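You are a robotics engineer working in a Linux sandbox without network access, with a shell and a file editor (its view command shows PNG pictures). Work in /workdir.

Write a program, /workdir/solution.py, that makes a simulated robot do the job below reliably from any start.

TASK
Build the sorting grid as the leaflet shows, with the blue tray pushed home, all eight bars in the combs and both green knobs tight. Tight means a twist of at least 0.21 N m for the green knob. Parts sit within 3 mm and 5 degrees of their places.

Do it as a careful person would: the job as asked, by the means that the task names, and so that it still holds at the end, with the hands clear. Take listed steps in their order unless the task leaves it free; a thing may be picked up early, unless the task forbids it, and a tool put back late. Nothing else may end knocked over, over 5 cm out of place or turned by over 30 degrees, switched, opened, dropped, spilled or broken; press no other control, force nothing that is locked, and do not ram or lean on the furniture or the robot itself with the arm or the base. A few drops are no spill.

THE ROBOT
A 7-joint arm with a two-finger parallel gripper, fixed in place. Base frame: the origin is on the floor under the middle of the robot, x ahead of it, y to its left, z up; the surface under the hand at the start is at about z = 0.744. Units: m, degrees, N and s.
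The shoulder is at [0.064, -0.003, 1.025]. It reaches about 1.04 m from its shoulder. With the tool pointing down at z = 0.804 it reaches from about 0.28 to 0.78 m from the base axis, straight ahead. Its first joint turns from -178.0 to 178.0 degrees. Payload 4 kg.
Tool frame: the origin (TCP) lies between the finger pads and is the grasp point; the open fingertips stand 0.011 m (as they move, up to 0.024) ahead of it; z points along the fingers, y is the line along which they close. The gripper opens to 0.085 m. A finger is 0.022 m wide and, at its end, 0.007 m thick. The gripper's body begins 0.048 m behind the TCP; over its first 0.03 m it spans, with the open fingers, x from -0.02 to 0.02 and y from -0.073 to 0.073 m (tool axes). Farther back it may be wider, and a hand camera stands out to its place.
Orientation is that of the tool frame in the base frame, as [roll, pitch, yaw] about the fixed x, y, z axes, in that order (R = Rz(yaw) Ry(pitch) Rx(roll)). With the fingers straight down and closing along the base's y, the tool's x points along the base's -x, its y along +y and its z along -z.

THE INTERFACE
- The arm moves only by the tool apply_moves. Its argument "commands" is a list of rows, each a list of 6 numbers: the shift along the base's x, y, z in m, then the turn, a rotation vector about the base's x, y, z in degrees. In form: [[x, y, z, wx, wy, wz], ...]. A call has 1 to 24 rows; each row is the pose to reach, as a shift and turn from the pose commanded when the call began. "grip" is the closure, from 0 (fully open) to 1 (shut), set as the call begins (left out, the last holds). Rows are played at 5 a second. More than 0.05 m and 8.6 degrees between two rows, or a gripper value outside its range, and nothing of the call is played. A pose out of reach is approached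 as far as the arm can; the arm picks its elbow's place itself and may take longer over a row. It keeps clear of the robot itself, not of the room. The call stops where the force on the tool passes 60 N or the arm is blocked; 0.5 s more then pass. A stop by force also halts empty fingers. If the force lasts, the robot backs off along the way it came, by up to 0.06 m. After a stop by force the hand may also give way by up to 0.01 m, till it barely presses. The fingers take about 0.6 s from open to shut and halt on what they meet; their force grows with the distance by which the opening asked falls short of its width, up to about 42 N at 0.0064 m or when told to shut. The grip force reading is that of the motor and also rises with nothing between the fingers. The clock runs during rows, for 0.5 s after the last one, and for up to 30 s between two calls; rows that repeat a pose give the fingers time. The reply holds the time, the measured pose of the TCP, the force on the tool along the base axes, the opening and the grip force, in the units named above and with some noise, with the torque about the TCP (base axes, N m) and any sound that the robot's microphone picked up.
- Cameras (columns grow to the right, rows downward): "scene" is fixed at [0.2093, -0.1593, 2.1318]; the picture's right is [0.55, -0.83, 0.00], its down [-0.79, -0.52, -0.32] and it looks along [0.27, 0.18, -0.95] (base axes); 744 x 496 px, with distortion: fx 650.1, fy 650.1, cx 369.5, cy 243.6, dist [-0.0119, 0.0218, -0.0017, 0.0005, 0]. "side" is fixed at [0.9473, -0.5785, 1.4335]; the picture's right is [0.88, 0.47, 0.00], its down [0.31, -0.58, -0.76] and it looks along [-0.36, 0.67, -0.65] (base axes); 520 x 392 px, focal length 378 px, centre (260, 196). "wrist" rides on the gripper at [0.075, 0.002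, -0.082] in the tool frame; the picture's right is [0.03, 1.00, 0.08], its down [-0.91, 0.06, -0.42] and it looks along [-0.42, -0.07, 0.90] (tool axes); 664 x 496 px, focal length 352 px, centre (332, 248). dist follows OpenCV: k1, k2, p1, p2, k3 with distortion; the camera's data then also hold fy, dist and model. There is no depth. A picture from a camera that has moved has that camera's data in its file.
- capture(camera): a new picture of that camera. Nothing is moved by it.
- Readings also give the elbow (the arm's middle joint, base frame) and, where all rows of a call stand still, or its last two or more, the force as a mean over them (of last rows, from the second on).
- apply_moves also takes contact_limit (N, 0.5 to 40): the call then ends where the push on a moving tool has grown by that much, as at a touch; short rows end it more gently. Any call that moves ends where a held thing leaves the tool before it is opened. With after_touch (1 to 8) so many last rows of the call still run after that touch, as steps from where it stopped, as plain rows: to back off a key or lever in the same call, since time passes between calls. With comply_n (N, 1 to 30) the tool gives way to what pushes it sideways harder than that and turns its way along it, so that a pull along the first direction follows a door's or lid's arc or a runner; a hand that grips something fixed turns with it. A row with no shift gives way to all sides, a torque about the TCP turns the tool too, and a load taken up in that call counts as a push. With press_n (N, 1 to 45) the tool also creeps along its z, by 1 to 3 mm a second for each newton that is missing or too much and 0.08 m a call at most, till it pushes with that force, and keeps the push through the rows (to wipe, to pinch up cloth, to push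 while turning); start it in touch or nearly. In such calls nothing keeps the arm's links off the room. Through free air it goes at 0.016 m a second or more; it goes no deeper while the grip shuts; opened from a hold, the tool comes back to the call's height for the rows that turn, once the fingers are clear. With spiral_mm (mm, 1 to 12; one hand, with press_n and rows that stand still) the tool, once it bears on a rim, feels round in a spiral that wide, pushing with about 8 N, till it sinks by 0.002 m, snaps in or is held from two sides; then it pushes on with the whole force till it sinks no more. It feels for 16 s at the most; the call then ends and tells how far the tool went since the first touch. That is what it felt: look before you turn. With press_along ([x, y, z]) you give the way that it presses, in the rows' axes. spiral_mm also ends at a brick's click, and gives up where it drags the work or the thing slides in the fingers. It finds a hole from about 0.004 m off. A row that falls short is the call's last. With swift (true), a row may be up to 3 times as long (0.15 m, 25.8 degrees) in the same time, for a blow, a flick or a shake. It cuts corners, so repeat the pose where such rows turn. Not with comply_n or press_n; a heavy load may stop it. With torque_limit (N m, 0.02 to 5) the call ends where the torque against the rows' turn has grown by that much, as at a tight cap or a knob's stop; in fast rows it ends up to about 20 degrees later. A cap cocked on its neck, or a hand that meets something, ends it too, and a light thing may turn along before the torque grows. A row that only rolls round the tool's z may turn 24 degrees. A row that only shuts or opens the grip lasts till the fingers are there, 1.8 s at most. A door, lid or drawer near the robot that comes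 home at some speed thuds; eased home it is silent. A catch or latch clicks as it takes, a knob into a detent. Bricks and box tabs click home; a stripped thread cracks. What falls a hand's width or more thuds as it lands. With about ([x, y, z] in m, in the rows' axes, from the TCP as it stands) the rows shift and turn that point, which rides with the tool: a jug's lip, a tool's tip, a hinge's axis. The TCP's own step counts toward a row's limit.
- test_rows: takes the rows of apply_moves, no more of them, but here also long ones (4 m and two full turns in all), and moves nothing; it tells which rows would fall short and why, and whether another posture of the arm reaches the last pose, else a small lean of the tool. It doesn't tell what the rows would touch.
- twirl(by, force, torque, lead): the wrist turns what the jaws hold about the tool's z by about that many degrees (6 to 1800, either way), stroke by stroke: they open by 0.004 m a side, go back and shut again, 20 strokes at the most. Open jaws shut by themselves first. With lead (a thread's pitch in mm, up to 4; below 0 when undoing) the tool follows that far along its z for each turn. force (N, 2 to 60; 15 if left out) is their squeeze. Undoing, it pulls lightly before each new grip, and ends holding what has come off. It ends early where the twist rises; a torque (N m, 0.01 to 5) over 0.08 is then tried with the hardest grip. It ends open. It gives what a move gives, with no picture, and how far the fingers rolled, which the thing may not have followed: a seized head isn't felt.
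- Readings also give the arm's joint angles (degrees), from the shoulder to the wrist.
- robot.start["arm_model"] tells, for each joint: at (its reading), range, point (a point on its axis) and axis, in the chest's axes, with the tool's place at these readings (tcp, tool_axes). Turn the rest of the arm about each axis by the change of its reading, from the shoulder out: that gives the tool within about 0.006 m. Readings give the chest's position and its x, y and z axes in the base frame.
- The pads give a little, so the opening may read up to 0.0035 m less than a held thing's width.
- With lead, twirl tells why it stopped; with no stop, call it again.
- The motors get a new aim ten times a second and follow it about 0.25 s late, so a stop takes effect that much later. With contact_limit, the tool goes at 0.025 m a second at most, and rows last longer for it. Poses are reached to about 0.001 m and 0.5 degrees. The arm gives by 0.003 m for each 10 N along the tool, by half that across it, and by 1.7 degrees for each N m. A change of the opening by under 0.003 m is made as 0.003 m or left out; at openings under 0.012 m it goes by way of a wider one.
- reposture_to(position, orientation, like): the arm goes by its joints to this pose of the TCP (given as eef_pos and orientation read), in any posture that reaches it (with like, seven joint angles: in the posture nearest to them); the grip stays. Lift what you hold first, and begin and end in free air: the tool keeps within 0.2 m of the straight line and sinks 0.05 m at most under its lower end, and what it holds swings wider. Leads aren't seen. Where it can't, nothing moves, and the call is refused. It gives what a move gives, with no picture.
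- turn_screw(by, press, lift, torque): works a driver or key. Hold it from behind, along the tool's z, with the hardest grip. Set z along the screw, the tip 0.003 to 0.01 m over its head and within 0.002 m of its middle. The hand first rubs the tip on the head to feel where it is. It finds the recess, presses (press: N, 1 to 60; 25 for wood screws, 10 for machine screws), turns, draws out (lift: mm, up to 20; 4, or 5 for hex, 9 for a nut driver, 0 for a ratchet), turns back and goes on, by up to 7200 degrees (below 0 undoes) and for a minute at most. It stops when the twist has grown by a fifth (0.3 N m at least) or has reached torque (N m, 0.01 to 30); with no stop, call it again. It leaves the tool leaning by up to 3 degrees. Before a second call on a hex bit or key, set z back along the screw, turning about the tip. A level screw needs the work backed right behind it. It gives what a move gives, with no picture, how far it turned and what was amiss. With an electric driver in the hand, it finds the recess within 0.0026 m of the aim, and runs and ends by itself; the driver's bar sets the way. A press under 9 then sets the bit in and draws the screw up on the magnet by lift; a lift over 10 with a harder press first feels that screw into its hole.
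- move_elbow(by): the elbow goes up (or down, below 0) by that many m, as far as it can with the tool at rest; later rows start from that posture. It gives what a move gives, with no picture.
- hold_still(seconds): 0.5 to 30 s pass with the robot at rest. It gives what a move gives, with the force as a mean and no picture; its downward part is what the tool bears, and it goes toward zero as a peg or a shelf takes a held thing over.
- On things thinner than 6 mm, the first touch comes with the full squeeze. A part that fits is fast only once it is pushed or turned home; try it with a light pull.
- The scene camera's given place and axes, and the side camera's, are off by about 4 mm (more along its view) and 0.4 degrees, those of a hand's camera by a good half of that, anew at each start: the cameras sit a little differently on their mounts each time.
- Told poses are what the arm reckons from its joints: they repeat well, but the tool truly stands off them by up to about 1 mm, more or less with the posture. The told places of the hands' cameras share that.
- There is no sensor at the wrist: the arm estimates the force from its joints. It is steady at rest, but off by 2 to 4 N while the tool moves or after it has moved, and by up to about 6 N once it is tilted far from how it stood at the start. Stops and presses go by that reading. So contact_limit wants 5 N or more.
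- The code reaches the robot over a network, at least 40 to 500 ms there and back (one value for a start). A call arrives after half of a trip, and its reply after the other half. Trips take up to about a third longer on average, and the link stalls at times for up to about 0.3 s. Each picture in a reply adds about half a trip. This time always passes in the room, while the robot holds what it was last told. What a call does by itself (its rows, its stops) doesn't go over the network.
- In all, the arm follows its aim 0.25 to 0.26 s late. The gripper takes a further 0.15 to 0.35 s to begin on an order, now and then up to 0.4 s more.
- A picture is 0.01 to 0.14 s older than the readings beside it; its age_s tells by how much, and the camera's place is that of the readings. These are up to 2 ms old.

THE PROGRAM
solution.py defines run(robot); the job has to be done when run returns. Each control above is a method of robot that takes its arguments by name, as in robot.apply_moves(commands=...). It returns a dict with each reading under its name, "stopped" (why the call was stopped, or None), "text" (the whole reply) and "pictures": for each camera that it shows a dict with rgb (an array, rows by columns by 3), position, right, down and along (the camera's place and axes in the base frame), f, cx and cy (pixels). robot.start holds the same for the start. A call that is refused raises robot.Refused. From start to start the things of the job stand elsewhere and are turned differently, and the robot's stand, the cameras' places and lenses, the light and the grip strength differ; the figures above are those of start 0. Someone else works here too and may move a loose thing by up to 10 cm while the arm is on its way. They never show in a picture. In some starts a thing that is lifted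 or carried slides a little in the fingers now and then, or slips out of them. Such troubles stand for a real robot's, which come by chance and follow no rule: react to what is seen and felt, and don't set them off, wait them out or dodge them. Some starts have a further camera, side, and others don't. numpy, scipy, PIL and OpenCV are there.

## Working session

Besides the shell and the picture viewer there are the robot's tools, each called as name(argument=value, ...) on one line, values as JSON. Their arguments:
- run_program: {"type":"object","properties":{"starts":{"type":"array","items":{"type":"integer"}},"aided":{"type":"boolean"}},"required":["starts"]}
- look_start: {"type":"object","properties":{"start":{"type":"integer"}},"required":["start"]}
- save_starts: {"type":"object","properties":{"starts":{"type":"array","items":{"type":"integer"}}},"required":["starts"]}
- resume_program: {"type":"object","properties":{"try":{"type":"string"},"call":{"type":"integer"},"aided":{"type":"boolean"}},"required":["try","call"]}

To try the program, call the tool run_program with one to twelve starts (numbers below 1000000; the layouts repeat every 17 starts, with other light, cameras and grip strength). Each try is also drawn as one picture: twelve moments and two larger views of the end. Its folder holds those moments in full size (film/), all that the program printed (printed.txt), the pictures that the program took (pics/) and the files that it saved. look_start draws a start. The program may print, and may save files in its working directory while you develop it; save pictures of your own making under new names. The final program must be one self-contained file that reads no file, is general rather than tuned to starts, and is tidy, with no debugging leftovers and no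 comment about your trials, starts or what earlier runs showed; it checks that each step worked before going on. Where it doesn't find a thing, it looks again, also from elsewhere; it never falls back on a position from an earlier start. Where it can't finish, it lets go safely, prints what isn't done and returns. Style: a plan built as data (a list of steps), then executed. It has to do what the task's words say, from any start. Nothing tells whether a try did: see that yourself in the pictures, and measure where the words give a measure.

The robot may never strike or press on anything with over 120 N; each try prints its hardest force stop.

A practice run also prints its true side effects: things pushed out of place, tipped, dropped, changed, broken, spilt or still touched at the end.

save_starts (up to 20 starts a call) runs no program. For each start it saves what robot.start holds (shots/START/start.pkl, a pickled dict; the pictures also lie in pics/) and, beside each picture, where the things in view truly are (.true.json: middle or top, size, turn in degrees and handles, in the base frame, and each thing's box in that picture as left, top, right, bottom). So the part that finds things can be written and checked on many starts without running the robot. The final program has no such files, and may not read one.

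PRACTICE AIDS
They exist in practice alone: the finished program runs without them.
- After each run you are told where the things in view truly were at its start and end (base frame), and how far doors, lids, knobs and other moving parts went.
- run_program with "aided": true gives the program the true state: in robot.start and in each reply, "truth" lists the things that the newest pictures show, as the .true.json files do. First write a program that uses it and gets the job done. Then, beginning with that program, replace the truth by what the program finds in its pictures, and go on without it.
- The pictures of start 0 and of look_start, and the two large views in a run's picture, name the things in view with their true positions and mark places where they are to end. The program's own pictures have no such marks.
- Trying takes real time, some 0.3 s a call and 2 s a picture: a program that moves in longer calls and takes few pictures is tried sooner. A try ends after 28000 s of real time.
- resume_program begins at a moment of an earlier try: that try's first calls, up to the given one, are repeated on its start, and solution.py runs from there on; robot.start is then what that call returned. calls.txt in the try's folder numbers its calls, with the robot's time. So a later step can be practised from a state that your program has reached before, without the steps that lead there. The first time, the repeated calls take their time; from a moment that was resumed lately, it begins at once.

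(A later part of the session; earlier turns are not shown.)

View /workdir/v/a.png

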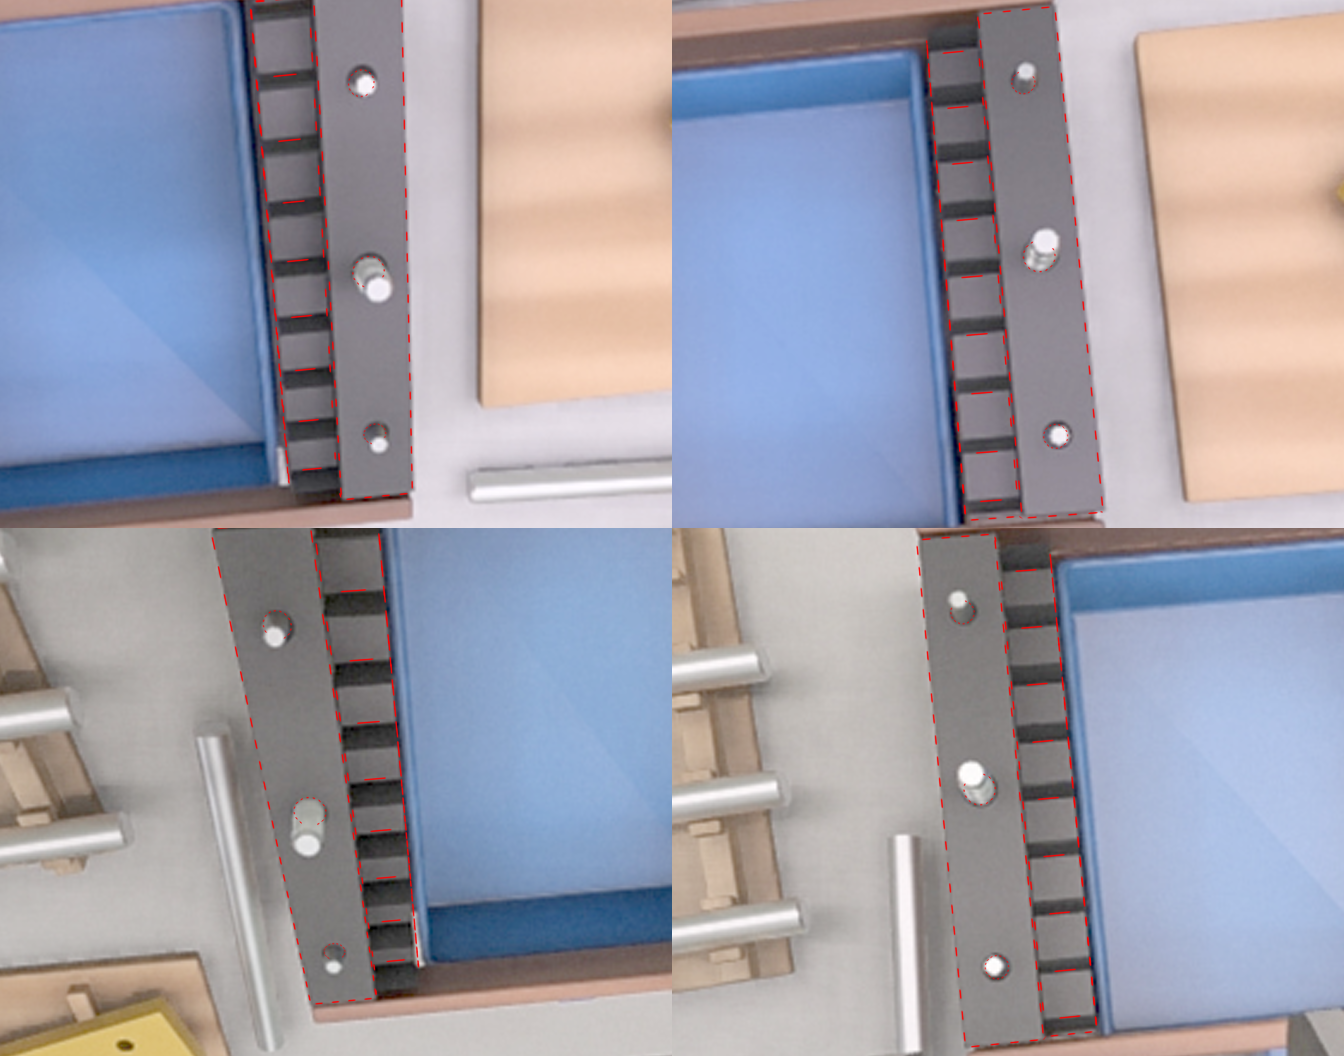

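```bash
cd /workdir && wc -l src/*.py && ls runs | tail -15 && cat mk.sh sm.sh ev.sh lg.sh
```

```text
   126 src/10_base.py
    63 src/20_shapes.py
   124 src/22_models.py
   292 src/30_view.py
   324 src/34_find.py
   130 src/40_arm.py
   101 src/50_bench.py
   222 src/55_scout.py
   148 src/60_grasp.py
   184 src/70_hands.py
   393 src/80_job.py
  2107 total
018_start8
018_start9
019_start12
019_start13
019_start15
019_start8
020_start10
020_start14
020_start52
020_start54
020_start56
020_start58
020_start63
020_start64
020_start66
#!/bin/bash
# mk.sh extra...: development build
cd /workdir; cat src/*.py "$@" > solution.py; python -m py_compile solution.py
#!/bin/bash
# sm.sh glob: what went amiss in each run
for d in /workdir/runs/$1; do r=$(basename $d); echo "## $r $(grep '^calib' $d/log.txt | cut -c12-16 | head -1) $(grep -c '^BUILT' $d/log.txt) built"
/workdir/ev.sh $r | grep -v 'HOOK Trace\|<lambda>() takes\|is built' | sed 's/stopped in row [0-9]*: //; s/; the commanded.*//; s/PRINT Trouble/T/' | awk '/^=====/{h="="$2" "$3" "$4" "$5" "$6; next} /PRINT|^T:|NONE|NOT|FAIL|SET|GONE|\+found|MISSING|CRASH|Error|HOOK|SWIVEL|SHOVE|INDIRECT|^frame \[-?[0-9][0-9]|^frame \[[^ ]* -?[0-9][0-9]|SOUND|MOUTH|STOPPED/{if(h)print h; h=""; print}' | cut -c1-${2:-100} | head -${3:-25}; done
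#!/bin/bash
# ev.sh run [grep pattern]: events only
grep -v '^  #' /workdir/runs/$1/log.txt | grep -E "${2:-.}" | sed 's/  */ /g; s/\[ /[/g; s/ \]/]/g; s/\b0\.\([0-9]\)/.\1/g; s/-0\.\([] ]\)/0\1/g; s/\.\([] ]\)/\1/g' | cut -c1-200
#!/bin/bash
# lg.sh run : compact log
grep -v capture /workdir/runs/$1/log.txt | sed 's/apply //; s/, /,/g; s/stopped in row/STOP/; s/: the force on the tool changed.*/ contact/; s/0\.0,/0,/g; s/  */ /g'| cut -c1-${2:-200}
```

```bash
cd /workdir && cat src/80_job.py
```

```text
# ---------------------------------------------------------------------------- the steps of the job

TRAY_HOME = -3.4            # mm along the frame's y
TRAY_LIFT = 9.5             # mm over the table: midway in the play between the frame's floor and its rail
TRAY_NOSE = (0, TRAY_DEEP, 0)
# The tray's way in from above: its tilt (degrees) and where its front lower edge is (y and z in the frame's axes).
TIP_IN = ((24, -30.5, 72), (24, -30.5, 56), (24, -30.5, 25), (24, -58, 11.5), (24, -67.7, 9), (21, -70.8, 8.5),
          (17, -74.2, 8.3), (13, -76.9, 8.3), (8.5, -79.1, 8.3))
SEAT_HEIGHTS = {"comb": 48.0, "strip": 65.9, "knob": 75.3}
BAR_SEAT = 12.0             # mm over a comb's underside
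THREAD_LEAD, TIGHT = 1.25, 0.32


class Job(Handler):
    """Each step tells whether it is done, by what it has seen or felt afterwards."""

    def __init__(self, robot):
        super().__init__(robot)
        self.built = {}

    def in_frame(self, x, y, z, yaw=0):
        frame = self.bench.frame
        return frame.pose @ upright(np.array([x, y, z]) * MM * frame.size, yaw)

    def seat(self, kind, place):
        """Where a part belongs. The place is a side (1 or -1), or a bar's slot (0 to 7)."""
        if kind == "tray":
            return self.in_frame(0, TRAY_HOME, FLOOR_TOP)
        if kind == "bar":
            right, left = (self.built["comb", side].point(side * (place - 3.5) * PITCH, 18, BAR_SEAT) for side in (1, -1))
            return upright((right + left) / 2, bearing(right - left))
        return self.in_frame(place * PIN_ROW, 0, SEAT_HEIGHTS[kind], 90 * place)

    def sits(self, part, place):
        seat = self.seat(part.kind, place)
        along = angle_between(part.pose.x, seat.x)
        if part.kind == "bar":
            return norm(part.pose.p - seat.p) < 3.2 * MM and min(along, 180 - along) < 2.8
        return norm(part.pose.p - seat.p) < 2.7 * MM and (part.kind == "knob" or along < 2.5 and angle_between(part.pose.z, Z) < 4.5)

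    def build_in(self, part, place):
        self.built[part.kind, place] = part
        self.bench.frame.riders.append(part)

    def review(self, part, place):
        """Looks at a part that was just put in. Tells whether it sits at its place."""
        bench = self.bench
        before = bench.frame.pose
        views = self.look_at_frame(place if part.kind in SEAT_HEIGHTS else 0)
        part.pose = bench.frame.pose @ before.inverse() @ part.pose
        if not (part.kind == "tray" and self.gauge_tray(part, views) or bench.measure(part, views, -2.5)):
            self.search_frame(part.kind, views)
        return part in bench.things and self.sits(part, place)

    def gauge_tray(self, tray, views):
        """Measures how far the tray is in, if it lies on the frame's floor at all."""
        bench, frame = self.bench, self.bench.frame
        out = min(frame.pose.local(tray.pose.p)[1] / MM / frame.size, TRAY_HOME)
        poses = [self.in_frame(0, y, FLOOR_TOP) for y in {min(out + shift, TRAY_HOME) for shift in signed(6, 13, 22, 35)}]
        found = best_fit(tray, poses, views, bench.things, bench.table, spread((0.3, 10, 0.05), (0.01, 0.01, 0.2)))
        found.trust = trust(found, views, [thing for thing in bench.things if thing is not tray], bench.white)
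        if found.trust > 1:
            tray.pose = found.pose
        return found.trust > 1

    def count_bars(self):
        """Goes by the last pictures of the frame: does steel show all along a slot, or the tray under it?"""
        bench, views = self.bench, self.frame_views[1]
        for slot in range(8):
            bar = Thing("bar", self.seat("bar", slot), bench.size)
            streaks, tints = zip(*(sheen(bar, np.linspace(-55, 55, 23), [view], (), bench.white) for view in views))
            if ("bar", slot) in self.built:
                if min(tints) > 0.55:
                    bench.frame.riders.remove(self.built["bar", slot])
                    bench.forget(self.built.pop(("bar", slot)))
            elif min(streaks) > 0.7 and max(tints) < 0.35:
                twins = [other for other in bench.loose("bar") if same_place(bar, other)]
                bench.things = [thing for thing in bench.things if thing not in twins] + [bar]
                if bench.measure(bar, views, -9) and self.sits(bar, slot):
                    self.build_in(bar, slot)

    def sight(self):
        """Measures the held part and the frame in one picture, so that the camera's own errors cancel.

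        Tells whether the frame is where it was. The tray hides too much of it for that.
        """
        frame, view = self.bench.frame, self.picture()
        self.gauge(view)
        if self.held.kind == "tray":
            return True
        before = frame.pose
        fit([frame], [view], self.bench.things, spread((3, 3, 0.1), (0.01, 0.01, 1)), (6, 3, 1.5, 1))
        if frame.match < 0.45:
            frame.move(before)
        return frame.match >= 0.45

    def approach(self, goal, heights):
        """Brings the held part down over a pose given in the frame's axes, through these heights, looking on the way."""
        frame = self.bench.frame
        for _ in range(3):
            self.travel(self.raised(frame.pose @ goal @ self.hold.inverse(), CLEAR_HEIGHT))
            if self.sight():
                break
            self.look_at_frame()
        for height in heights:
            if not self.bring(frame.pose @ goal + height * Z):
                raise Trouble(f"the {self.held.kind} met something on its way")
            self.sight()
        if (frame.pose @ goal).gap(self.held.pose)[1] > 0.6:
            self.bring(frame.pose @ goal + heights[-1] * Z)

    def space(self, kind):
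        return Thing(kind, self.bench.frame.pose, self.bench.size)

    def clear(self, *spaces):
        """Puts aside the loose parts that lie in these spaces."""
        for _ in range(6):
            in_way = [part for part in self.bench.loose(*PARTS[1:]) if any(space.gap(part.skin()) < MM for space in spaces)]
            if not in_way:
                return
            self.fetch(in_way[0].kind, None, in_way[0])
            self.set_aside(*spaces)
        raise Trouble("parts are still in the way")

    def tray_is_in(self):
        frame = self.bench.frame
        for tray in self.bench.of_kind("tray"):
            x, y, z = frame.pose.local(tray.pose.p) / MM / frame.size
            return abs(x) < 8 and -135 < y < 5 and z < 12 and angle_between(tray.pose.x, frame.pose.x) < 5
        return False

    def insert_tray(self):
        """Slides the tray in from the front where there is room for that; else tips it in from above."""
        bench, frame = self.bench, self.bench.frame
        self.find("tray")
        if not self.tray_is_in():
            fixed = bench.obstacles(frame.pose.p, 0.4, [frame, *bench.loose(*PARTS)], wood=False)
            roomy = self.space("lane").gap(fixed) > 0 and norm(level(frame.point(0, -260, 0) - self.arm.shoulder)) > 0.16
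            facing = angle_between(frame.pose.y, self.outwards(frame.pose.p)) < 60
            self.review(self.slide_tray() if roomy and facing else self.tip_tray(), 0)
        return self.tray_is_in()

    def tip_tray(self):
        """Holds the tray by a side wall and leads its handle out under the rail, till its back clears the back wall."""
        arm, frame = self.arm, self.bench.frame
        scale = MM * frame.size
        course = [Pose((0, y * scale, z * scale), turn(X, tilt)) @ Pose(TRAY_DEEP * scale * Y) for tilt, y, z in TIP_IN]

        def lead(poses):
            arrived = arm.follow(through([arm.aim, *(frame.pose @ pose @ self.hold.inverse() for pose in poses)], 3 * MM, 1), contact_limit=11)
            self.check_hold()
            return arrived

        self.clear(self.space("doorstep"), self.space("inside"))
        self.fetch("tray", [[frame.pose @ pose for pose in course]], grip=SIDE_WALL)
        tray = self.held
        gripped = np.sign(self.hold.inverse().p[0])
        for aside, back in zip(signed(1.3, 2.6), (0, 1.5, 1.5, -1, 3)):
            way = [pose + MM * (gripped * aside * X - back * Y) for pose in course]
            self.approach(way[1], (0.016,))
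            opening = arm.opening
            if lead(way[1:3]) and arm.opening < opening + 0.5 * MM:     # a tray that rides on a side block pries the fingers open
                lead(way[3:])
                if angle_between((arm.pose @ self.hold).z, Z) < 14:
                    self.let_go()
                    tray.pose = self.seat("tray", 0)
                    return tray
                reached = np.argmin([norm((frame.pose @ pose).p - (arm.pose @ self.hold).p) for pose in way])
                lead(way[reached:1:-1])
            lead(way[:1])
        raise Trouble("the tray did not go into the frame")

    def find_mouth(self):
        """Feels for the frame's opening with the held tray's nose: a little higher, lower or aside after each stop."""
        gauged, handle = self.hold, np.array(GRIPS["tray"].places[0]) * MM * self.held.size
        for pitch, yaw in [(pitch, 0) for pitch in signed(0.7, 1.4)] + [(0, 0.8), (0, -0.8), (2.1, 0), (-2.1, 0)]:
            self.hold = gauged.turned(X, pitch, handle).turned(Z, yaw, handle)
            self.arm.straight(self.in_frame(0, -166, TRAY_LIFT) @ self.hold.inverse(), 5 * MM)
            if all(self.bring(self.in_frame(0, y, TRAY_LIFT), TRAY_NOSE, 2.5 * MM, turning=False) for y in (-162, -145)):
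                return True
        self.hold = gauged
        self.arm.straight(self.in_frame(0, -166, TRAY_LIFT) @ self.hold.inverse(), 5 * MM)
        return False

    def slide_tray(self):
        """Slides the tray in as far as the hand can hold on to it."""
        frame, outside = self.bench.frame, self.in_frame(0, -170, TRAY_LIFT)
        goal = frame.pose.inverse() @ outside
        self.clear(self.space("lane"), self.space("inside"))
        self.fetch("tray", [[outside + 0.03 * Z, outside, self.in_frame(0, -26, TRAY_LIFT)]])
        tray = self.held
        self.approach(goal, (0.03, 0.004))
        if not self.find_mouth():
            self.set_down(self.in_frame(0, -168, 0))
            raise Trouble("the tray did not go into the frame")
        if not all(self.bring(self.in_frame(0, y, TRAY_LIFT), (0, -FRAME_DEEP - y, 0), turning=False) for y in (-120, -80, -26)):
            self.arm.straight(self.arm.aim + -3 * MM * frame.pose.y)
        self.let_go()
        return tray

    def within_reach(self, frame, spare):
        """Whether the hand can come straight down on the studs and turn there, even if they were so much farther off."""
        tall = np.vstack([thing.skin() for thing in self.bench.fixtures])
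        for stud in (frame.point(side * PIN_ROW, 0, SEAT_HEIGHTS["knob"]) + 0.03 * Z for side in (1, -1)):
            out = self.outwards(stud)
            tools = [Pose(stud + spare * out, axes(turn(Z, yaw) @ out, -Z)) for yaw in signed(40)]
            if self.arm.posture(tools[0] + 0.04 * Z, 3) is None or any(whole_hand(tool, 0.05).gap(tall) < 5 * MM for tool in tools):
                return False
        return True

    def draw_frame(self):
        """Pulls the frame nearer by the inside of its near wall, if it stands too far off to work on."""
        frame = self.bench.frame
        if not self.within_reach(frame, 0.008):
            walls = [frame.point(x, 0, 32) for x in signed(TRAY_WIDE - 2.5)[1:]] + [frame.point(0, y, 51) for y in signed(WALL_INSIDE)[1:]]
            wall = min(walls, key=lambda point: unit(level(point - frame.pose.p)) @ self.outwards(frame.pose.p))
            way = unit(level(wall - frame.pose.p))
            distance = next((d for d in np.arange(0.01, 0.08, 0.01) if self.within_reach(frame.at(frame.pose + d * way), 0.022)), 0.08)
            self.clear(frame.at(frame.pose + (distance + 0.02) * way))
            gone = self.push(self.pushing_pose(wall, way), (distance + 0.018) * way, 38) - 0.01 * way
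            tray = self.find("tray")[0]
            frame.pose, tray.pose = frame.pose + gone, tray.pose + gone
            self.review(tray, 0)
        return self.within_reach(frame, 0.008)

    def pushing_pose(self, point, way):
        """The shut fingers, straight down, with their tips 8 mm short of a point that they are to push this way."""
        facing = way if way @ self.outwards(point) > 0 else -way
        return Pose(point - 0.019 * way + tip_ahead(0) * Z, axes(facing, -Z))

    def push_tray(self):
        """Pushes the tray till it meets the back wall: by its handle if that faces the robot, else from within."""
        frame = self.bench.frame
        if not self.insert_tray():
            return False
        tray = self.find("tray")[0]
        out = frame.pose.local(tray.pose.p)[1] / MM / frame.size
        y, z = (-HANDLE_END, 16) if angle_between(frame.pose.y, self.outwards(frame.pose.p)) < 45 or out < -40 else (TRAY_DEEP - 2.5, 33)
        self.push(self.pushing_pose(frame.point(0, out + y, z), frame.pose.y), (0.01 + (TRAY_HOME - out) * MM * frame.size) * frame.pose.y, 9)
        tray.pose = self.seat("tray", 0)
        if self.review(tray, 0):
            self.build_in(tray, 0)
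        return ("tray", 0) in self.built

    def astray(self, kind):
        """A loose part of this kind that lies on or in the frame, if any."""
        frame = self.bench.frame
        inside = np.array([FRAME_WIDE, FRAME_DEEP]) * MM * frame.size
        return next((part for part in self.bench.loose(kind) if (np.abs(frame.pose.local(part.middle())[:2]) < inside).all()), None)

    def lay_on_pins(self, kind, side):
        """Lowers a comb or a strip over the stud and the pins of one side."""
        arm, frame, seat = self.arm, self.bench.frame, self.seat(kind, side)
        part = self.astray(kind)
        if part and self.review(part, side):
            self.build_in(part, side)
            return True
        over = frame.point(0, 0, STUD_TOP + 4)[2] - seat.p[2]
        goal = frame.pose.inverse() @ seat
        self.fetch(kind, [[seat + over * Z, seat]], self.astray(kind))
        part = self.held
        self.approach(goal, (over + 0.002,))
        seat = frame.pose @ goal
        self.bring(seat + over * Z, turning=False)
        self.bring(seat + -1.5 * MM * Z, step=2 * MM, turning=False)
        for _ in range(2):
            if (arm.pose @ self.hold).p[2] > seat.p[2] + 1.5 * MM:
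                arm.call("apply_moves", commands=[[0.0] * 6] * 3, press_n=9, spiral_mm=2.5, press_along=[0, 0, -1])
                self.check_hold()
        self.let_go()
        part.pose = seat
        if self.review(part, side):
            self.build_in(part, side)
        return (kind, side) in self.built

    def empty_slots(self):
        self.count_bars()
        return [slot for slot in range(8) if ("bar", slot) not in self.built]

    def lay_bar(self, number):
        """The fingers don't fit between the bars, so a bar is let go with its underside just inside the slots."""
        frame, empty = self.bench.frame, self.empty_slots()
        if len(empty) > 8 - number:
            slot = max(empty) if frame.pose.y @ self.outwards(frame.pose.p) > 0 else min(empty)
            release, before = self.seat("bar", slot) + 9.5 * MM * frame.size * Z, frame.pose
            poses = [release @ Pose(R=turn(Z, yaw) @ turn(X, roll)) for yaw in (0, 180) for roll in signed(8)]
            course = self.fetch("bar", [[pose + 0.03 * Z, pose] for pose in poses], self.astray("bar"))
            bar, goal = self.held, before.inverse() @ course[-1]
            self.approach(goal, (0.012,))
            self.bring(frame.pose @ goal + 0.006 * Z, turning=False)
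            self.bring(frame.pose @ goal, step=1.5 * MM, turning=False)
            self.let_go(6 * MM)
            bar.pose = self.seat("bar", slot)
            self.review(bar, slot)
        return len(self.empty_slots()) <= 8 - number

    def knob_on(self, side):
        """The knob that stands on this side's stud, if any."""
        seat = self.seat("knob", side).p
        return next((knob for knob in self.bench.loose("knob") if norm((knob.pose.p - seat - 3 * MM * Z) * (2, 2, 1)) < 0.009), None)

    def start_knob(self, side):
        """Stands a knob on the stud."""
        frame, seat = self.bench.frame, self.seat("knob", side)
        over, before = frame.point(0, 0, STUD_TOP + 4)[2] - seat.p[2], frame.pose
        course = self.fetch("knob", [[pose + over * Z, pose] for pose in (seat @ upright(0 * Z, yaw) for yaw in range(0, 360, 30))])
        goal = before.inverse() @ course[-1]
        self.approach(goal, (over + 0.002,))
        seat = frame.pose @ goal
        self.bring(seat + over * Z, turning=False)
        self.bring(seat + 3 * MM * Z, step=1.5 * MM, turning=False)
        return self.held

    def screw_knob(self, side):
        """Turns a knob down on the stud till the wrist feels that it is tight."""
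        arm = self.arm
        knob, tight = self.knob_on(side) or self.start_knob(side), False
        if self.held:
            arm.call("twirl", by=360, force=15, torque=TIGHT, lead=THREAD_LEAD)
        self.held = None
        arm.grip(0.046 * knob.size)
        tool = Pose(self.seat("knob", side).p + (tip_ahead(0.03) + 0.008) * Z, axes(self.outwards(knob.pose.p), -Z))
        if norm(tool.p - arm.pose.p) > 0.03:
            self.travel(tool + 0.04 * Z)
        for _ in range(5):
            arm.feel(Pose(tool.p, axes(arm.pose.x, -Z)))
            arm.call("twirl", by=720, force=15, torque=TIGHT, lead=THREAD_LEAD)
            tight = "torque" in (arm.stopped or "")
            if tight:
                break
        arm.straight(arm.aim + 0.04 * Z, 0.01)
        knob.pose = self.seat("knob", side)
        if self.review(knob, side) and tight:
            self.build_in(knob, side)
        return ("knob", side) in self.built

    def recover(self):
        """Frees the hand after a step has failed, and looks where the frame is now."""
        if self.held:
            self.set_aside()
        if self.frame_views:
            self.look_at_frame()

    def withdraw(self):
        self.travel(self.raised(self.arm.aim, 0.22))
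        return True


Step = collections.namedtuple("Step", "name action arguments")
SIDES = {"right": 1, "left": -1}
TRIES = 6


def make_plan():
    return [
        Step("find the parts", Job.survey, ()),
        Step("put the tray into the frame", Job.insert_tray, ()),
        Step("have the frame within reach", Job.draw_frame, ()),
        Step("push the tray home", Job.push_tray, ()),
        *(Step(f"put on the {name} comb", Job.lay_on_pins, ("comb", side)) for name, side in SIDES.items()),
        *(Step(f"lay in bar {number}", Job.lay_bar, (number,)) for number in range(1, 9)),
        *(Step(f"put on the {name} clamp strip", Job.lay_on_pins, ("strip", side)) for name, side in SIDES.items()),
        *(Step(f"tighten the {name} knob", Job.screw_knob, (side,)) for name, side in SIDES.items()),
        Step("take the hand away", Job.withdraw, ()),
    ]


def attempt(action, *arguments):
    try:
        return action(*arguments)
    except Trouble as trouble:
        print(f"Trouble: {trouble}")
        return False


def carry_out(job, step):
    for _ in range(TRIES):
        if attempt(step.action, job, *step.arguments):
            return True
        attempt(job.recover)
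    return False


def run(robot):
    job, plan = Job(robot), make_plan()
    for number, step in enumerate(plan):
        if not carry_out(job, step):
            attempt(job.withdraw)
            print("Not done: " + "; ".join(step.name for step in plan[number:]))
            return
    print("The sorting grid is built.")
```

```bash
cd /workdir && cat src/50_bench.py src/55_scout.py src/70_hands.py
```

```text
# ---------------------------------------------------------------------------- what is known of the bench

COUNTS = {"frame": 1, "tray": 1, "strip": 2, "comb": 2, "knob": 2, "bar": 8, "rack": 2}
PARTS = ("tray", "strip", "comb", "knob", "bar")
BOARD_TOP = 7.8 * MM


def whole_hand(tool, opening):
    return Thing("hand", tool, shape=hand_shape(round(min(opening, FULL_OPENING), 3), True))


class Bench:
    """The things found so far. Fixtures and wood (points on boards and cardboard) are only kept clear of."""

    def __init__(self):
        self.table, self.size, self.white = TABLE_ABOUT, 1.0, None
        self.things, self.fixtures, self.wood = [], [Thing("stand", Pose())], np.zeros((0, 3))
        self.frame = self.outline = None
        self.gone = []

    def of_kind(self, kind):
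        return [thing for thing in self.things if thing.kind == kind]

    def loose(self, *kinds):
        return [thing for thing in self.things if thing.kind in kinds and thing not in self.frame.riders]

    def forget(self, thing):
        self.things.remove(thing)
        self.gone.append(thing)

    def search(self, views, centre, half, kinds=COUNTS, least=0.0, height=0.0):
        """Looks in these pictures for the things that are missing, at this height over the table."""
        area, floor = TopView(centre, half), self.table + height
        for kind in kinds:
            known, found = self.of_kind(kind), []
            if len(known) >= COUNTS[kind]:
                continue
            count = COUNTS[kind] if kind == "rack" else 2 * COUNTS[kind] + 2
            for rough in sightings(kind, views, area, floor, self.size, self.white, count, self.things):
                shown = best_views(rough, views, 5)
                if shown and not any(same_place(thing, rough) for thing in known):
                    thing = best_fit(rough, ways_to_lie(rough, shown, floor), shown, self.things, self.table)
                    doubts = sum(other.kind == kind and same_place(thing, other) for other in self.gone)
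                    thing.trust = trust(thing, shown, self.things, self.white) - 0.5 * doubts
                    found.append(thing)
            found = sorted((thing for thing in found if thing.trust > least), key=lambda thing: -thing.trust)
            self.things += [thing for thing in distinct(known + found) if thing not in known][:COUNTS[kind] - len(known)]

    def measure(self, thing, views, least=0.0, freedom=None):
        """Fits a loose thing anew, or forgets it if it is not there."""
        lifts, yaws = (0, 7, -7) if thing.kind in ("bar", "knob") else (0,), (0, 12, 24) if thing.kind == "knob" else (0,)
        poses = [thing.pose @ upright(0 * Z, yaw) + lift * MM * Z for lift in lifts for yaw in yaws]
        thing.pose = best_fit(thing, poses, views, self.things, self.table, freedom).pose
        thing.trust = trust(thing, views, self.things, self.white)
        if thing.trust < least:
            self.forget(thing)
        return thing.trust >= least

    def map_wood(self, views, centre, half):
        area, top = TopView(centre, half), self.table + BOARD_TOP
        wooden = likeness("wood", area.colours(views, top, self.white, [self.frame]), self.white) > 0.6
        cells = np.argwhere(ndimage.binary_opening(wooden, iterations=2))[:, ::-1]
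        elsewhere = np.abs(self.wood - centre)[:, :2].max(1) > half - 0.01
        self.wood = np.vstack([self.wood[elsewhere], area.place(cells[(cells % 2 == 0).all(1)]) + top * Z])

    def calibrate(self, views):
        """Finds how the camera truly sits, the size of the parts and the height of the table."""
        steady = copy.copy(views[-1])
        steady.rgb, steady.sway = sum(view.rgb for view in views) / len(views), np.zeros(6)
        pads = Thing("pads", steady.tool, shape=pads_shape(steady.opening))
        fit(self.things, views, self.things, blurs=(8, 5, 3, 2, 1.5, 1, 1), resize=True, calibrate=True, fixed=[(pads, steady)])
        self.frame.pose = upright(self.frame.pose.p, bearing(self.frame.pose.x))
        fit([self.frame], best_views(self.frame, views, 6), self.things, STANDING)
        self.table, self.size = self.frame.pose.p[2], self.frame.size

    def map_leaflets(self, views):
        points = landmarks(views)
        away = norm(level(points - self.frame.pose.p))
        self.fixtures += leaning_sheets(points[(np.abs(points[:, 2] - self.table - 0.17) < 0.135) & (away > 0.12) & (away < 0.45)], self.table)

    def map_table(self, views):
        self.map_wood(views, self.frame.pose.p, 0.6)
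        standing = self.obstacles(self.frame.pose.p, 0.25, self.fixtures[:1], wood=False)
        points = np.vstack([standing[standing[:, 2] < self.table + 0.01], *(thing.corners() for thing in self.things)])
        self.outline = cv2.convexHull(points[:, :2].astype(np.float32))

    def on_table(self, thing):
        return all(cv2.pointPolygonTest(self.outline, (x, y), True) > 0.005 for x, y, _ in thing.corners().tolist())

    def obstacles(self, centre, reach, but=(), wood=True):
        """Points on all that stands near the centre."""
        points = [thing.skin() for thing in self.things + self.fixtures if thing not in but]
        points = np.vstack(points + [self.wood] * wood)
        return points[norm(level(points - centre)) < reach]

    def lying_on(self, thing):
        """The loose parts that would be lifted with this one."""
        lifted = [thing.at(thing.pose + lift * MM * Z) for lift in (6, 14, 24)]
        return [other for other in self.loose(*PARTS) if other is not thing and min(up.gap(other.skin()) for up in lifted) < -1.5 * MM]


# ---------------------------------------------------------------------------- moving about and looking

CLEAR_HEIGHT = 0.115        # over the table: above the finished grid
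# The survey's pictures: distance from the shoulder, the tool's lean, and bearings from that of the frame.
SURVEY = ((0.70, 30, (0, 18, 36, 54)), (0.52, 20, (45, 15)), (0.33, 10, (60, 30, 0, -30, -60)),
          (0.52, 20, (-15, -45)), (0.70, 30, (-54, -36, -18)))


class Scout:
    """Takes the hand through free air and keeps the bench up to date with the hand camera."""

    def __init__(self, robot):
        self.robot, self.arm, self.bench = robot, Arm(robot), Bench()
        self.mount = Mount(2.5 * MM, 0.25)
        self.eye = self.arm.pose.inverse() @ View(self.capture("wrist"), self.mount).told      # a mean over all pictures
        self.pictures_taken = 0
        self.held = self.hold = None        # the thing in the hand, and its pose in the tool's frame
        self.held_width = 0.0
        self.frame_views = None

    def capture(self, camera):
        return self.robot.capture(camera=camera)["pictures"][camera]

    def picture(self):
        picture = self.capture("wrist")
        told = View(picture, self.mount).told
        self.pictures_taken += 1
        self.eye = self.eye.nudged(self.eye.twist_to(self.arm.pose.inverse() @ told) / self.pictures_taken)
        view = View(picture, self.mount, told @ self.eye.inverse(), self.arm.opening)
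        if self.held:
            self.held.move(view.tool @ self.hold)
        return view

    def outwards(self, point):
        return unit(level(point - self.arm.shoulder))

    def load(self, tool):
        """The hand at this pose, with what it holds."""
        return [whole_hand(tool, self.arm.opening)] + ([self.held.at(tool @ self.hold)] if self.held else [])

    def lowest(self, tool):
        return min(thing.corners()[:, 2].min() for thing in self.load(tool))

    def raised(self, tool, height):
        """The pose, lifted till all of the load is this high over the table, and kept in reach."""
        tool += max(0, self.bench.table + height - self.lowest(tool)) * Z
        shifted = (tool + shift * self.outwards(tool.p) for shift in (0, -0.015, 0.015, -0.03, 0.03, -0.06, 0.06))
        return next((pose for pose in shifted if self.arm.posture(pose) is not None), tool)

    def route(self, goal, height):
        """Up, across as the joints would go, and down."""
        arm, floor = self.arm, self.bench.table + height
        start, end = self.raised(arm.aim, height), self.raised(goal, height)
        first, last = arm.posture(start), arm.posture(end)
        if last is None:
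            raise Trouble("a pose is out of reach")
        first = arm.joints if first is None else first
        across = [arm.pose_of(joints) for joints in np.linspace(first, last, int(np.abs(last - first).max() / 21) + 2)[1:-1]]
        stops = [arm.aim, start, *(pose + max(0, floor - self.lowest(pose)) * Z for pose in across), end, goal]
        return [pose for a, b in zip(stops, stops[1:]) for pose in between(a, b) + [b] * (b in (start, end, goal))]

    def travel(self, goal):
        """Goes to a pose by a way that leads over everything."""
        arm = self.arm
        tall = np.vstack([thing.skin()[::3] for thing in self.bench.fixtures])
        for height in CLEAR_HEIGHT + np.array([0, 0.05, 0.1, 0.17]):
            route = self.route(goal, height)
            aloft = [pose for pose in route if self.lowest(pose) > self.bench.table + height - MM]
            if all(thing.gap(tall, 0.02) > 0.015 for pose in aloft for thing in self.load(pose)):
                break
        end = self.raised(goal, height)
        split = max(i for i, pose in enumerate(route) if norm(pose.p - end.p) < 1e-6) + 1
        arrived = arm.follow(route[:split])
        self.check_hold()
        if not arrived and norm(arm.force) > 30:
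            raise Trouble("the hand met something on its way")
        if not arrived or np.abs(arm.posture(end) - arm.joints)[[0, 2, 6]].max() > 25:
            self.regain_posture(end, needed=not arrived)
        if norm(goal.p - end.p) > MM and not arm.follow(between(arm.aim, goal, 0.03) + [goal]):
            self.check_hold()
            raise Trouble("the hand did not get to its place")
        self.check_hold()

    def regain_posture(self, pose, needed):
        try:
            self.arm.swing(pose)
        except Trouble:
            if needed:
                raise

    def check_hold(self):
        if self.held and self.arm.opening < min(5 * MM, 0.4 * self.held_width):
            thing, self.held = self.held, None
            thing.move(self.arm.pose @ self.hold)
            if thing is not self.bench.frame:
                self.bench.forget(thing)
            raise Dropped(f"the {thing.kind} slipped out of the fingers")

    def pictures_from(self, poses):
        views = []
        for pose in filter(None, poses):
            try:
                self.travel(pose)
                views.append(self.picture())
            except Dropped:
                raise
            except Trouble as trouble:
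                print(f"Skipping a picture: {trouble}")
        if not views:
            raise Trouble("there is no place to look from")
        return views

    def viewpoint(self, target, aside, distance, yaw):
        """A pose from which the camera sees the target, slanting from this side as far as the arm allows."""
        out = self.outwards(target)
        points = self.bench.obstacles(target, 0.45, [self.held], wood=False)
        for pull, facing, more in itertools.product((0, 0.3, -0.3, 0.6, -0.6, 1.0), (yaw, bearing(out), yaw + 180), (0, 0.07)):
            way = unit(Z + aside + 0.2 * heading(facing) - pull * out)
            tool = axes(heading(facing), -way) @ turn(Y, 15)
            pose = Pose(target + way * (distance + more) - tool @ self.eye.p, tool)
            if self.arm.posture(pose) is not None and all(thing.gap(points, 0.03) > 0.02 for thing in self.load(pose)):
                return pose
        return None

    def look_at(self, target, across, distance, yaw=None):
        """Two pictures of the target, one from each side."""
        yaw = bearing(self.arm.pose.x) if yaw is None else yaw
        poses = filter(None, (self.viewpoint(target, side * unit(level(across)), distance, yaw) for side in (-0.42, 0.42)))
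        return self.pictures_from(sorted(poses, key=lambda pose: norm(pose.p - self.arm.pose.p)))

    def sweep(self, towards):
        """Pictures of the whole bench."""
        poses = []
        for distance, lean, bearings in SURVEY:
            for out in (heading(bearing(self.outwards(towards)) + angle) for angle in bearings):
                tool = axes(out, np.tan(np.radians(lean)) * out - Z)
                poses.append(Pose(level(self.arm.shoulder) + distance * out + (self.bench.table + 0.46) * Z - tool @ self.eye.p, tool))
        return self.pictures_from(pose for pose in poses if self.arm.posture(pose) is not None)

    def survey(self):
        """Finds the frame, calibrates the camera on the large parts, and then finds the rest."""
        bench = self.bench = Bench()
        scene = View(self.capture("scene"), Mount(4 * MM, 0.4))
        centre = scene.pose.p + scene.pose.z * (bench.table - scene.pose.p[2]) / scene.pose.z[2]
        for rough in sightings("frame", [scene], TopView(centre, 0.36), bench.table, 1.0, table_white([scene]), 1):
            centre = rough.pose.p
        self.arm.straight(self.raised(self.arm.aim, 0.34), grip=0.0)
        views = self.sweep(centre)
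        bench.white = table_white(views)
        bench.frame = find_frame(views, TopView(centre, 0.5), bench.white)
        bench.things, bench.table, bench.size = [bench.frame], bench.frame.pose.p[2], bench.frame.size
        centre, ahead = bench.frame.point(0, 0, 40), bearing(self.outwards(centre))
        close = self.pictures_from(self.viewpoint(centre, 0 * Z, 0.28, ahead + yaw) for yaw in (-135, -45, 45, 135))
        if walled(bench.frame, -1, views + close, bench.white) > walled(bench.frame, 1, views + close, bench.white):
            bench.frame.pose @= upright(0 * Z, 180)
        fit([bench.frame], close, (), STANDING)
        bench.search(views, centre, 0.6, ("tray", "strip", "comb"), least=-1.5)
        bench.calibrate(views + close)
        for thing in bench.loose(*PARTS):
            bench.measure(thing, best_views(thing, views, 5))
        bench.search(views, centre, 0.64)
        out = self.outwards(centre)
        behind = (self.viewpoint(centre + 0.2 * out + 0.06 * Z, side * np.cross(Z, out) - 0.9 * out, 0.48, ahead) for side in (0.4, 0, -0.4))
        bench.map_leaflets(self.pictures_from(behind))
        bench.map_table(views)
        self.frame_views = bench.frame.pose, close
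        return bench.frame.match > 0.55

    def find(self, kind):
        """The loose things of a kind. If none is known: a look where one was last, on the frame, then everywhere."""
        bench = self.bench
        for last in [thing for thing in bench.gone if thing.kind == kind][:-3:-1]:
            if not bench.loose(kind):
                spot = level(last.pose.p) + bench.table * Z
                bench.search(self.look_at(spot, np.cross(Z, self.outwards(spot)), 0.4), spot, 0.3)
        if not bench.loose(kind):
            self.search_frame(kind, self.look_at_frame())
        if not bench.loose(kind):
            views = self.sweep(bench.frame.pose.p)
            bench.search(views, bench.frame.pose.p, 0.64)
            if not bench.loose(kind):
                bench.search(views, bench.frame.pose.p, 0.64, [kind], least=-3)
        if not bench.loose(kind):
            raise Trouble(f"no loose {kind} is to be seen")
        return bench.loose(kind)

    def search_frame(self, kind, views):
        for height in (10, 40, 58):
            self.bench.search(views, self.bench.frame.pose.p, 0.18, [kind], height=height * MM)

    def inspect(self, thing):
        """Measures a loose thing and its neighbours from close by. Tells whether it is there."""
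        bench, centre = self.bench, thing.middle()
        along = self.outwards(centre) if thing.kind == "knob" else thing.pose.y if thing.kind == "tray" else thing.pose.x
        yaw = bearing(along if along @ self.outwards(centre) > 0 or thing.kind == "tray" else -along)
        views = self.look_at(centre, np.cross(Z, along), 0.26, yaw)
        for other in [thing] + [other for other in bench.loose(*PARTS, "rack") if other is not thing]:
            if other is thing or all(view.sees(other.corners()).all() for view in views) and norm(other.middle() - centre) < 0.13:
                bench.measure(other, views, 0.5 if other is thing else -1)
        bench.search(views, centre, 0.24, least=1)
        bench.map_wood(views, centre, 0.09)
        return thing in bench.things

    def look_at_frame(self, side=0):
        """Measures the frame anew, wherever it has got to, and returns the pictures. They may favour one side."""
        bench, frame = self.bench, self.bench.frame
        for distance in (0.25, 0.42, 0.25):
            views = self.look_at(frame.point(60 * side, 0, 55 + 20 * abs(side)), frame.pose.y, distance)
            frame.move(upright(level(frame.pose.p) + bench.table * Z, bearing(frame.pose.x)))
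            guess = frame.pose
            fit([frame], views, bench.things, STANDING, (6, 3, 1.5, 1))
            if frame.match < 0.5:
                frame.move(recognise(*self.frame_views, views, guess.p, bench.white))
                fit([frame], views, bench.things, STANDING, (8, 5, 3, 1.5, 1))
            if frame.match < 0.5:
                frame.move(guess)
            elif distance < 0.3 and norm(frame.pose.p - guess.p) < 0.04:
                self.frame_views = frame.pose, views
                return views
        raise Trouble("the frame is not to be seen")


# ---------------------------------------------------------------------------- picking and placing

class Handler(Scout):
    """Picks things up, measures them in the hand and puts them down."""

    def __init__(self, robot):
        super().__init__(robot)
        self.failed, self.held_shape = [], None

    @property
    def planner(self):
        return Planner(self.arm, self.bench)

    def fetch(self, kind, courses, only=None, grip=None):
        """Takes a loose thing of this kind so that it can follow one of the courses, and returns that course."""
        bench, passed_over = self.bench, []
        for _ in range(10):
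            if only and only not in bench.things:
                raise Trouble(f"the {kind} is no longer there")
            thing = only or min(self.find(kind), key=lambda thing: (passed_over.count(thing), len(bench.lying_on(thing)),
                                                                    thing.trust < 1, norm(thing.pose.p - bench.frame.pose.p)))
            if not self.inspect(thing):
                continue
            on_top = bench.lying_on(thing)
            grasp = None if on_top else self.planner.grasp(thing, courses, self.failed, grip)
            if grasp is None:
                if only or thing in passed_over or len(bench.loose(kind)) == 1:
                    self.make_room(thing, on_top)
                passed_over.append(thing)
            elif self.pick(thing, grasp):
                if not courses:
                    return None
                course = self.planner.course_for(thing, self.hold, grasp.width, courses)
                if course:
                    return course
                self.set_aside()
        raise Trouble(f"no {kind} could be picked up")

    def make_room(self, thing, on_top):
        """Shoves a part to where the hand gets at it, or moves away one that keeps the hand from it."""
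        shove = not on_top and thing.kind in ("bar", "comb", "strip") and self.planner.shove(thing)
        if shove:
            thing.pose += self.push(*shove, 9) - 0.007 * unit(shove[1])
            return None
        beside = [other for other in self.bench.loose(*PARTS) if other is not thing and thing.gap(other.skin(), 0.03) < 0.02]
        for other in on_top + beside:
            if not self.bench.lying_on(other) and self.planner.grasp(other, None, self.failed):
                self.fetch(other.kind, None, other)
                return self.set_aside()
        raise Trouble(f"the hand can't get at the {thing.kind}")

    def pick(self, thing, grasp):
        """Tells whether the thing is now held and lifted."""
        arm = self.arm
        if not self.seize(thing, grasp):
            return False
        self.held_shape = shape_as_seen(thing, self.picture()) if thing.kind == "tray" else HELD_BAR if thing.kind == "bar" else None
        start, before = arm.aim, arm.force
        self.rise(0.012, 3 * MM)
        if before[2] - arm.force[2] > 10:
            arm.straight(start, 3 * MM)
            self.let_go()
            raise Trouble(f"the {thing.kind} is stuck")
        self.rise(0.038, 0.012)
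        self.gauge(self.picture())
        return True

    def seize(self, thing, grasp):
        """Tells whether the fingers have shut on the thing."""
        arm, tool = self.arm, grasp.tool
        back = unit(Z - tool.y * tool.y[2])
        if abs(arm.opening - grasp.opening) > 1.5 * MM:
            arm.grip(grasp.opening)
        self.travel(tool + 0.04 * back)
        seen = thing.at(thing.pose)
        view = self.picture()
        others = [other for other in self.bench.things if other is not thing]
        fit([seen], [view], others, spread((2, 2, 0.3), (0.01, 0.01, 2)), (8, 4, 2, 1.5))
        if seen.match < 0.3 or norm(seen.pose.p - thing.pose.p) > 4 * MM:
            self.failed.append(tool)
            return False
        tool += seen.pose @ thing.pose.local(tool.p) - tool.p
        arm.feel(tool + 0.014 * back)
        if not arm.stopped:
            arm.feel(tool, 2 * MM)
        if arm.pose.p[2] > tool.p[2] + 2 * MM:
            return self.give_up_grasp(tool, back)
        if arm.stopped:
            arm.straight(arm.aim + 1.5 * MM * back)
        arm.grip(0)
        if grasp.swivel or abs(arm.opening - grasp.width) > 3.5 * MM:
            thing.pose = tool @ grasp.hold if grasp.swivel else thing.pose
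            arm.grip(max(arm.opening, grasp.width) + 8 * MM)
            return self.give_up_grasp(tool, back)
        self.held, self.hold, self.held_width = thing, grasp.hold, grasp.width
        return True

    def give_up_grasp(self, tool, back):
        self.failed.append(tool)
        self.arm.straight(self.arm.aim + 0.04 * back, 0.015)
        return False

    def push(self, start, shift, limit):
        """Pushes with the shut fingers from a pose, up to this shift or force, and tells how far they got."""
        arm = self.arm
        arm.grip(SHUT)
        self.travel(start + 0.045 * Z)
        if arm.feel(start):
            arm.feel(start + shift, 1.5 * MM, limit)
        gone = level(arm.pose.p - start.p)
        arm.straight(arm.aim + -0.006 * unit(shift) * (norm(gone) > 0.004))
        arm.straight(arm.aim + 0.06 * Z, 0.02)
        arm.grip(0.05)
        return gone

    def rise(self, height, step):
        self.arm.straight(self.arm.aim + height * Z, step)
        self.check_hold()

    def gauge(self, view):
        """Measures how the held thing sits between the pads."""
        thing, pads = self.held, view.tool @ Pose(0.018 * Z)
        freedom = spread((3, 1, 3), (0.7, 4, 0.7)) if thing.kind in ("comb", "strip") else spread((3, 0.3, 1.5), (0.3, 4, 0.3))
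        slips = [(0, 0, 0), (0, 4, 0), (5, 0, 0), (-5, 0, 0), (0, 0, 6), (0, 0, -6), (10, 0, 0), (-10, 0, 0), (0, 0, 13), (0, 0, -13)]
        if self.held_width < 5 * MM:        # only one wall of the tray shows, which tells how far it has sunk and no more
            pads, freedom, slips = Pose(pads.p, axes(pads.x, -Z)), spread((0.02, 0.02, 3), 0.01), slips[:2]
        tried = []
        for x, z, pitch in slips:
            slipped = pads @ Pose((x * MM, 0, z * MM), turn(Y, pitch))
            tried.append(Thing(thing.kind, slipped @ pads.inverse() @ thing.pose, thing.size, self.held_shape))
            fit(tried[-1:], [view], (), freedom, (7, 4, 2.5, 1.5), pivot=slipped)
        best = max(tried, key=lambda trial: trial.match + 0.05 * (trial is tried[0]) + 0.06 * (trial in tried[:2]))
        moved, turned = (best.pose @ thing.pose.inverse() @ pads).gap(pads)
        if thing.kind == "tray" and moved < 1.5 * MM and turned < 2:        # so little of it shows that this tells nothing
            return
        thing.move(best.pose)
        thing.match, self.hold = best.match, view.tool.inverse() @ best.pose

    def bring(self, pose, about=(0, 0, 0), step=0.005, turning=True):
        """Feels its way till the held thing is at the pose. Without turning, only its point about (mm) gets there."""
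        arm, about = self.arm, np.array(about) * MM * self.held.size
        tool = pose @ self.hold.inverse()
        if not turning:
            tool = Pose(arm.pose.p + pose @ about - arm.pose @ self.hold @ about, arm.aim.R)
        arrived = arm.feel(tool, step)
        self.check_hold()
        return arrived

    def let_go(self, spare=0.012):
        """Opens a little and draws the hand back."""
        arm = self.arm
        self.held.move(arm.pose @ self.hold)
        self.held = None
        arm.grip(arm.opening + spare)
        arm.straight(arm.aim + 0.03 * unit(Z - arm.pose.y * arm.pose.y[2]), 0.01)

    def set_down(self, pose):
        """Lowers the held thing from over the pose till it stands, and lets go."""
        if self.bring(pose + 0.008 * Z):
            self.bring(pose + -0.002 * Z, step=1.5 * MM, turning=False)
        self.let_go(0.008)

    def set_aside(self, *kept_free):
        """Puts the held part on a free spot of the table, where it is easy to pick up."""
        bench, thing = self.bench, self.held
        points = np.vstack([bench.obstacles(bench.frame.pose.p, 1, [thing]), *(space.skin() for space in kept_free)])
        tree, floor = cKDTree(level(points)), bench.table - thing.boxes()[:, 2].min()
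        spots = bench.frame.pose @ np.array([(x, y, 0) for x, y in itertools.product(np.arange(-0.46, 0.47, 0.02), repeat=2)])
        options = []
        for spot, room in zip(spots, tree.query(level(spots))[0]):
            reach = norm(level(spot - self.arm.shoulder))
            for yaw in range(0, 360, 30) if room > 0.015 and 0.28 < reach < 0.68 else ():
                parked = thing.at(upright(level(spot) + floor * Z, bearing(bench.frame.pose.x) + yaw))
                around = tree.query(level(parked.skin()[::7]), distance_upper_bound=0.03)[0].min()
                if around > 0.006 and bench.on_table(parked):
                    options.append((norm(spot - thing.pose.p) - 20 * min(around, 0.025) + abs(reach - 0.48), parked.pose))
        for _, pose in sorted(options, key=lambda option: option[0]):
            tool = pose @ self.hold.inverse()
            if self.arm.posture(tool) is not None and whole_hand(tool, self.arm.opening + 0.012).gap(points) > 3 * MM:
                self.travel(tool + 0.04 * Z)
                return self.set_down(pose)
        raise Trouble(f"there is no free spot for the {thing.kind}")
```

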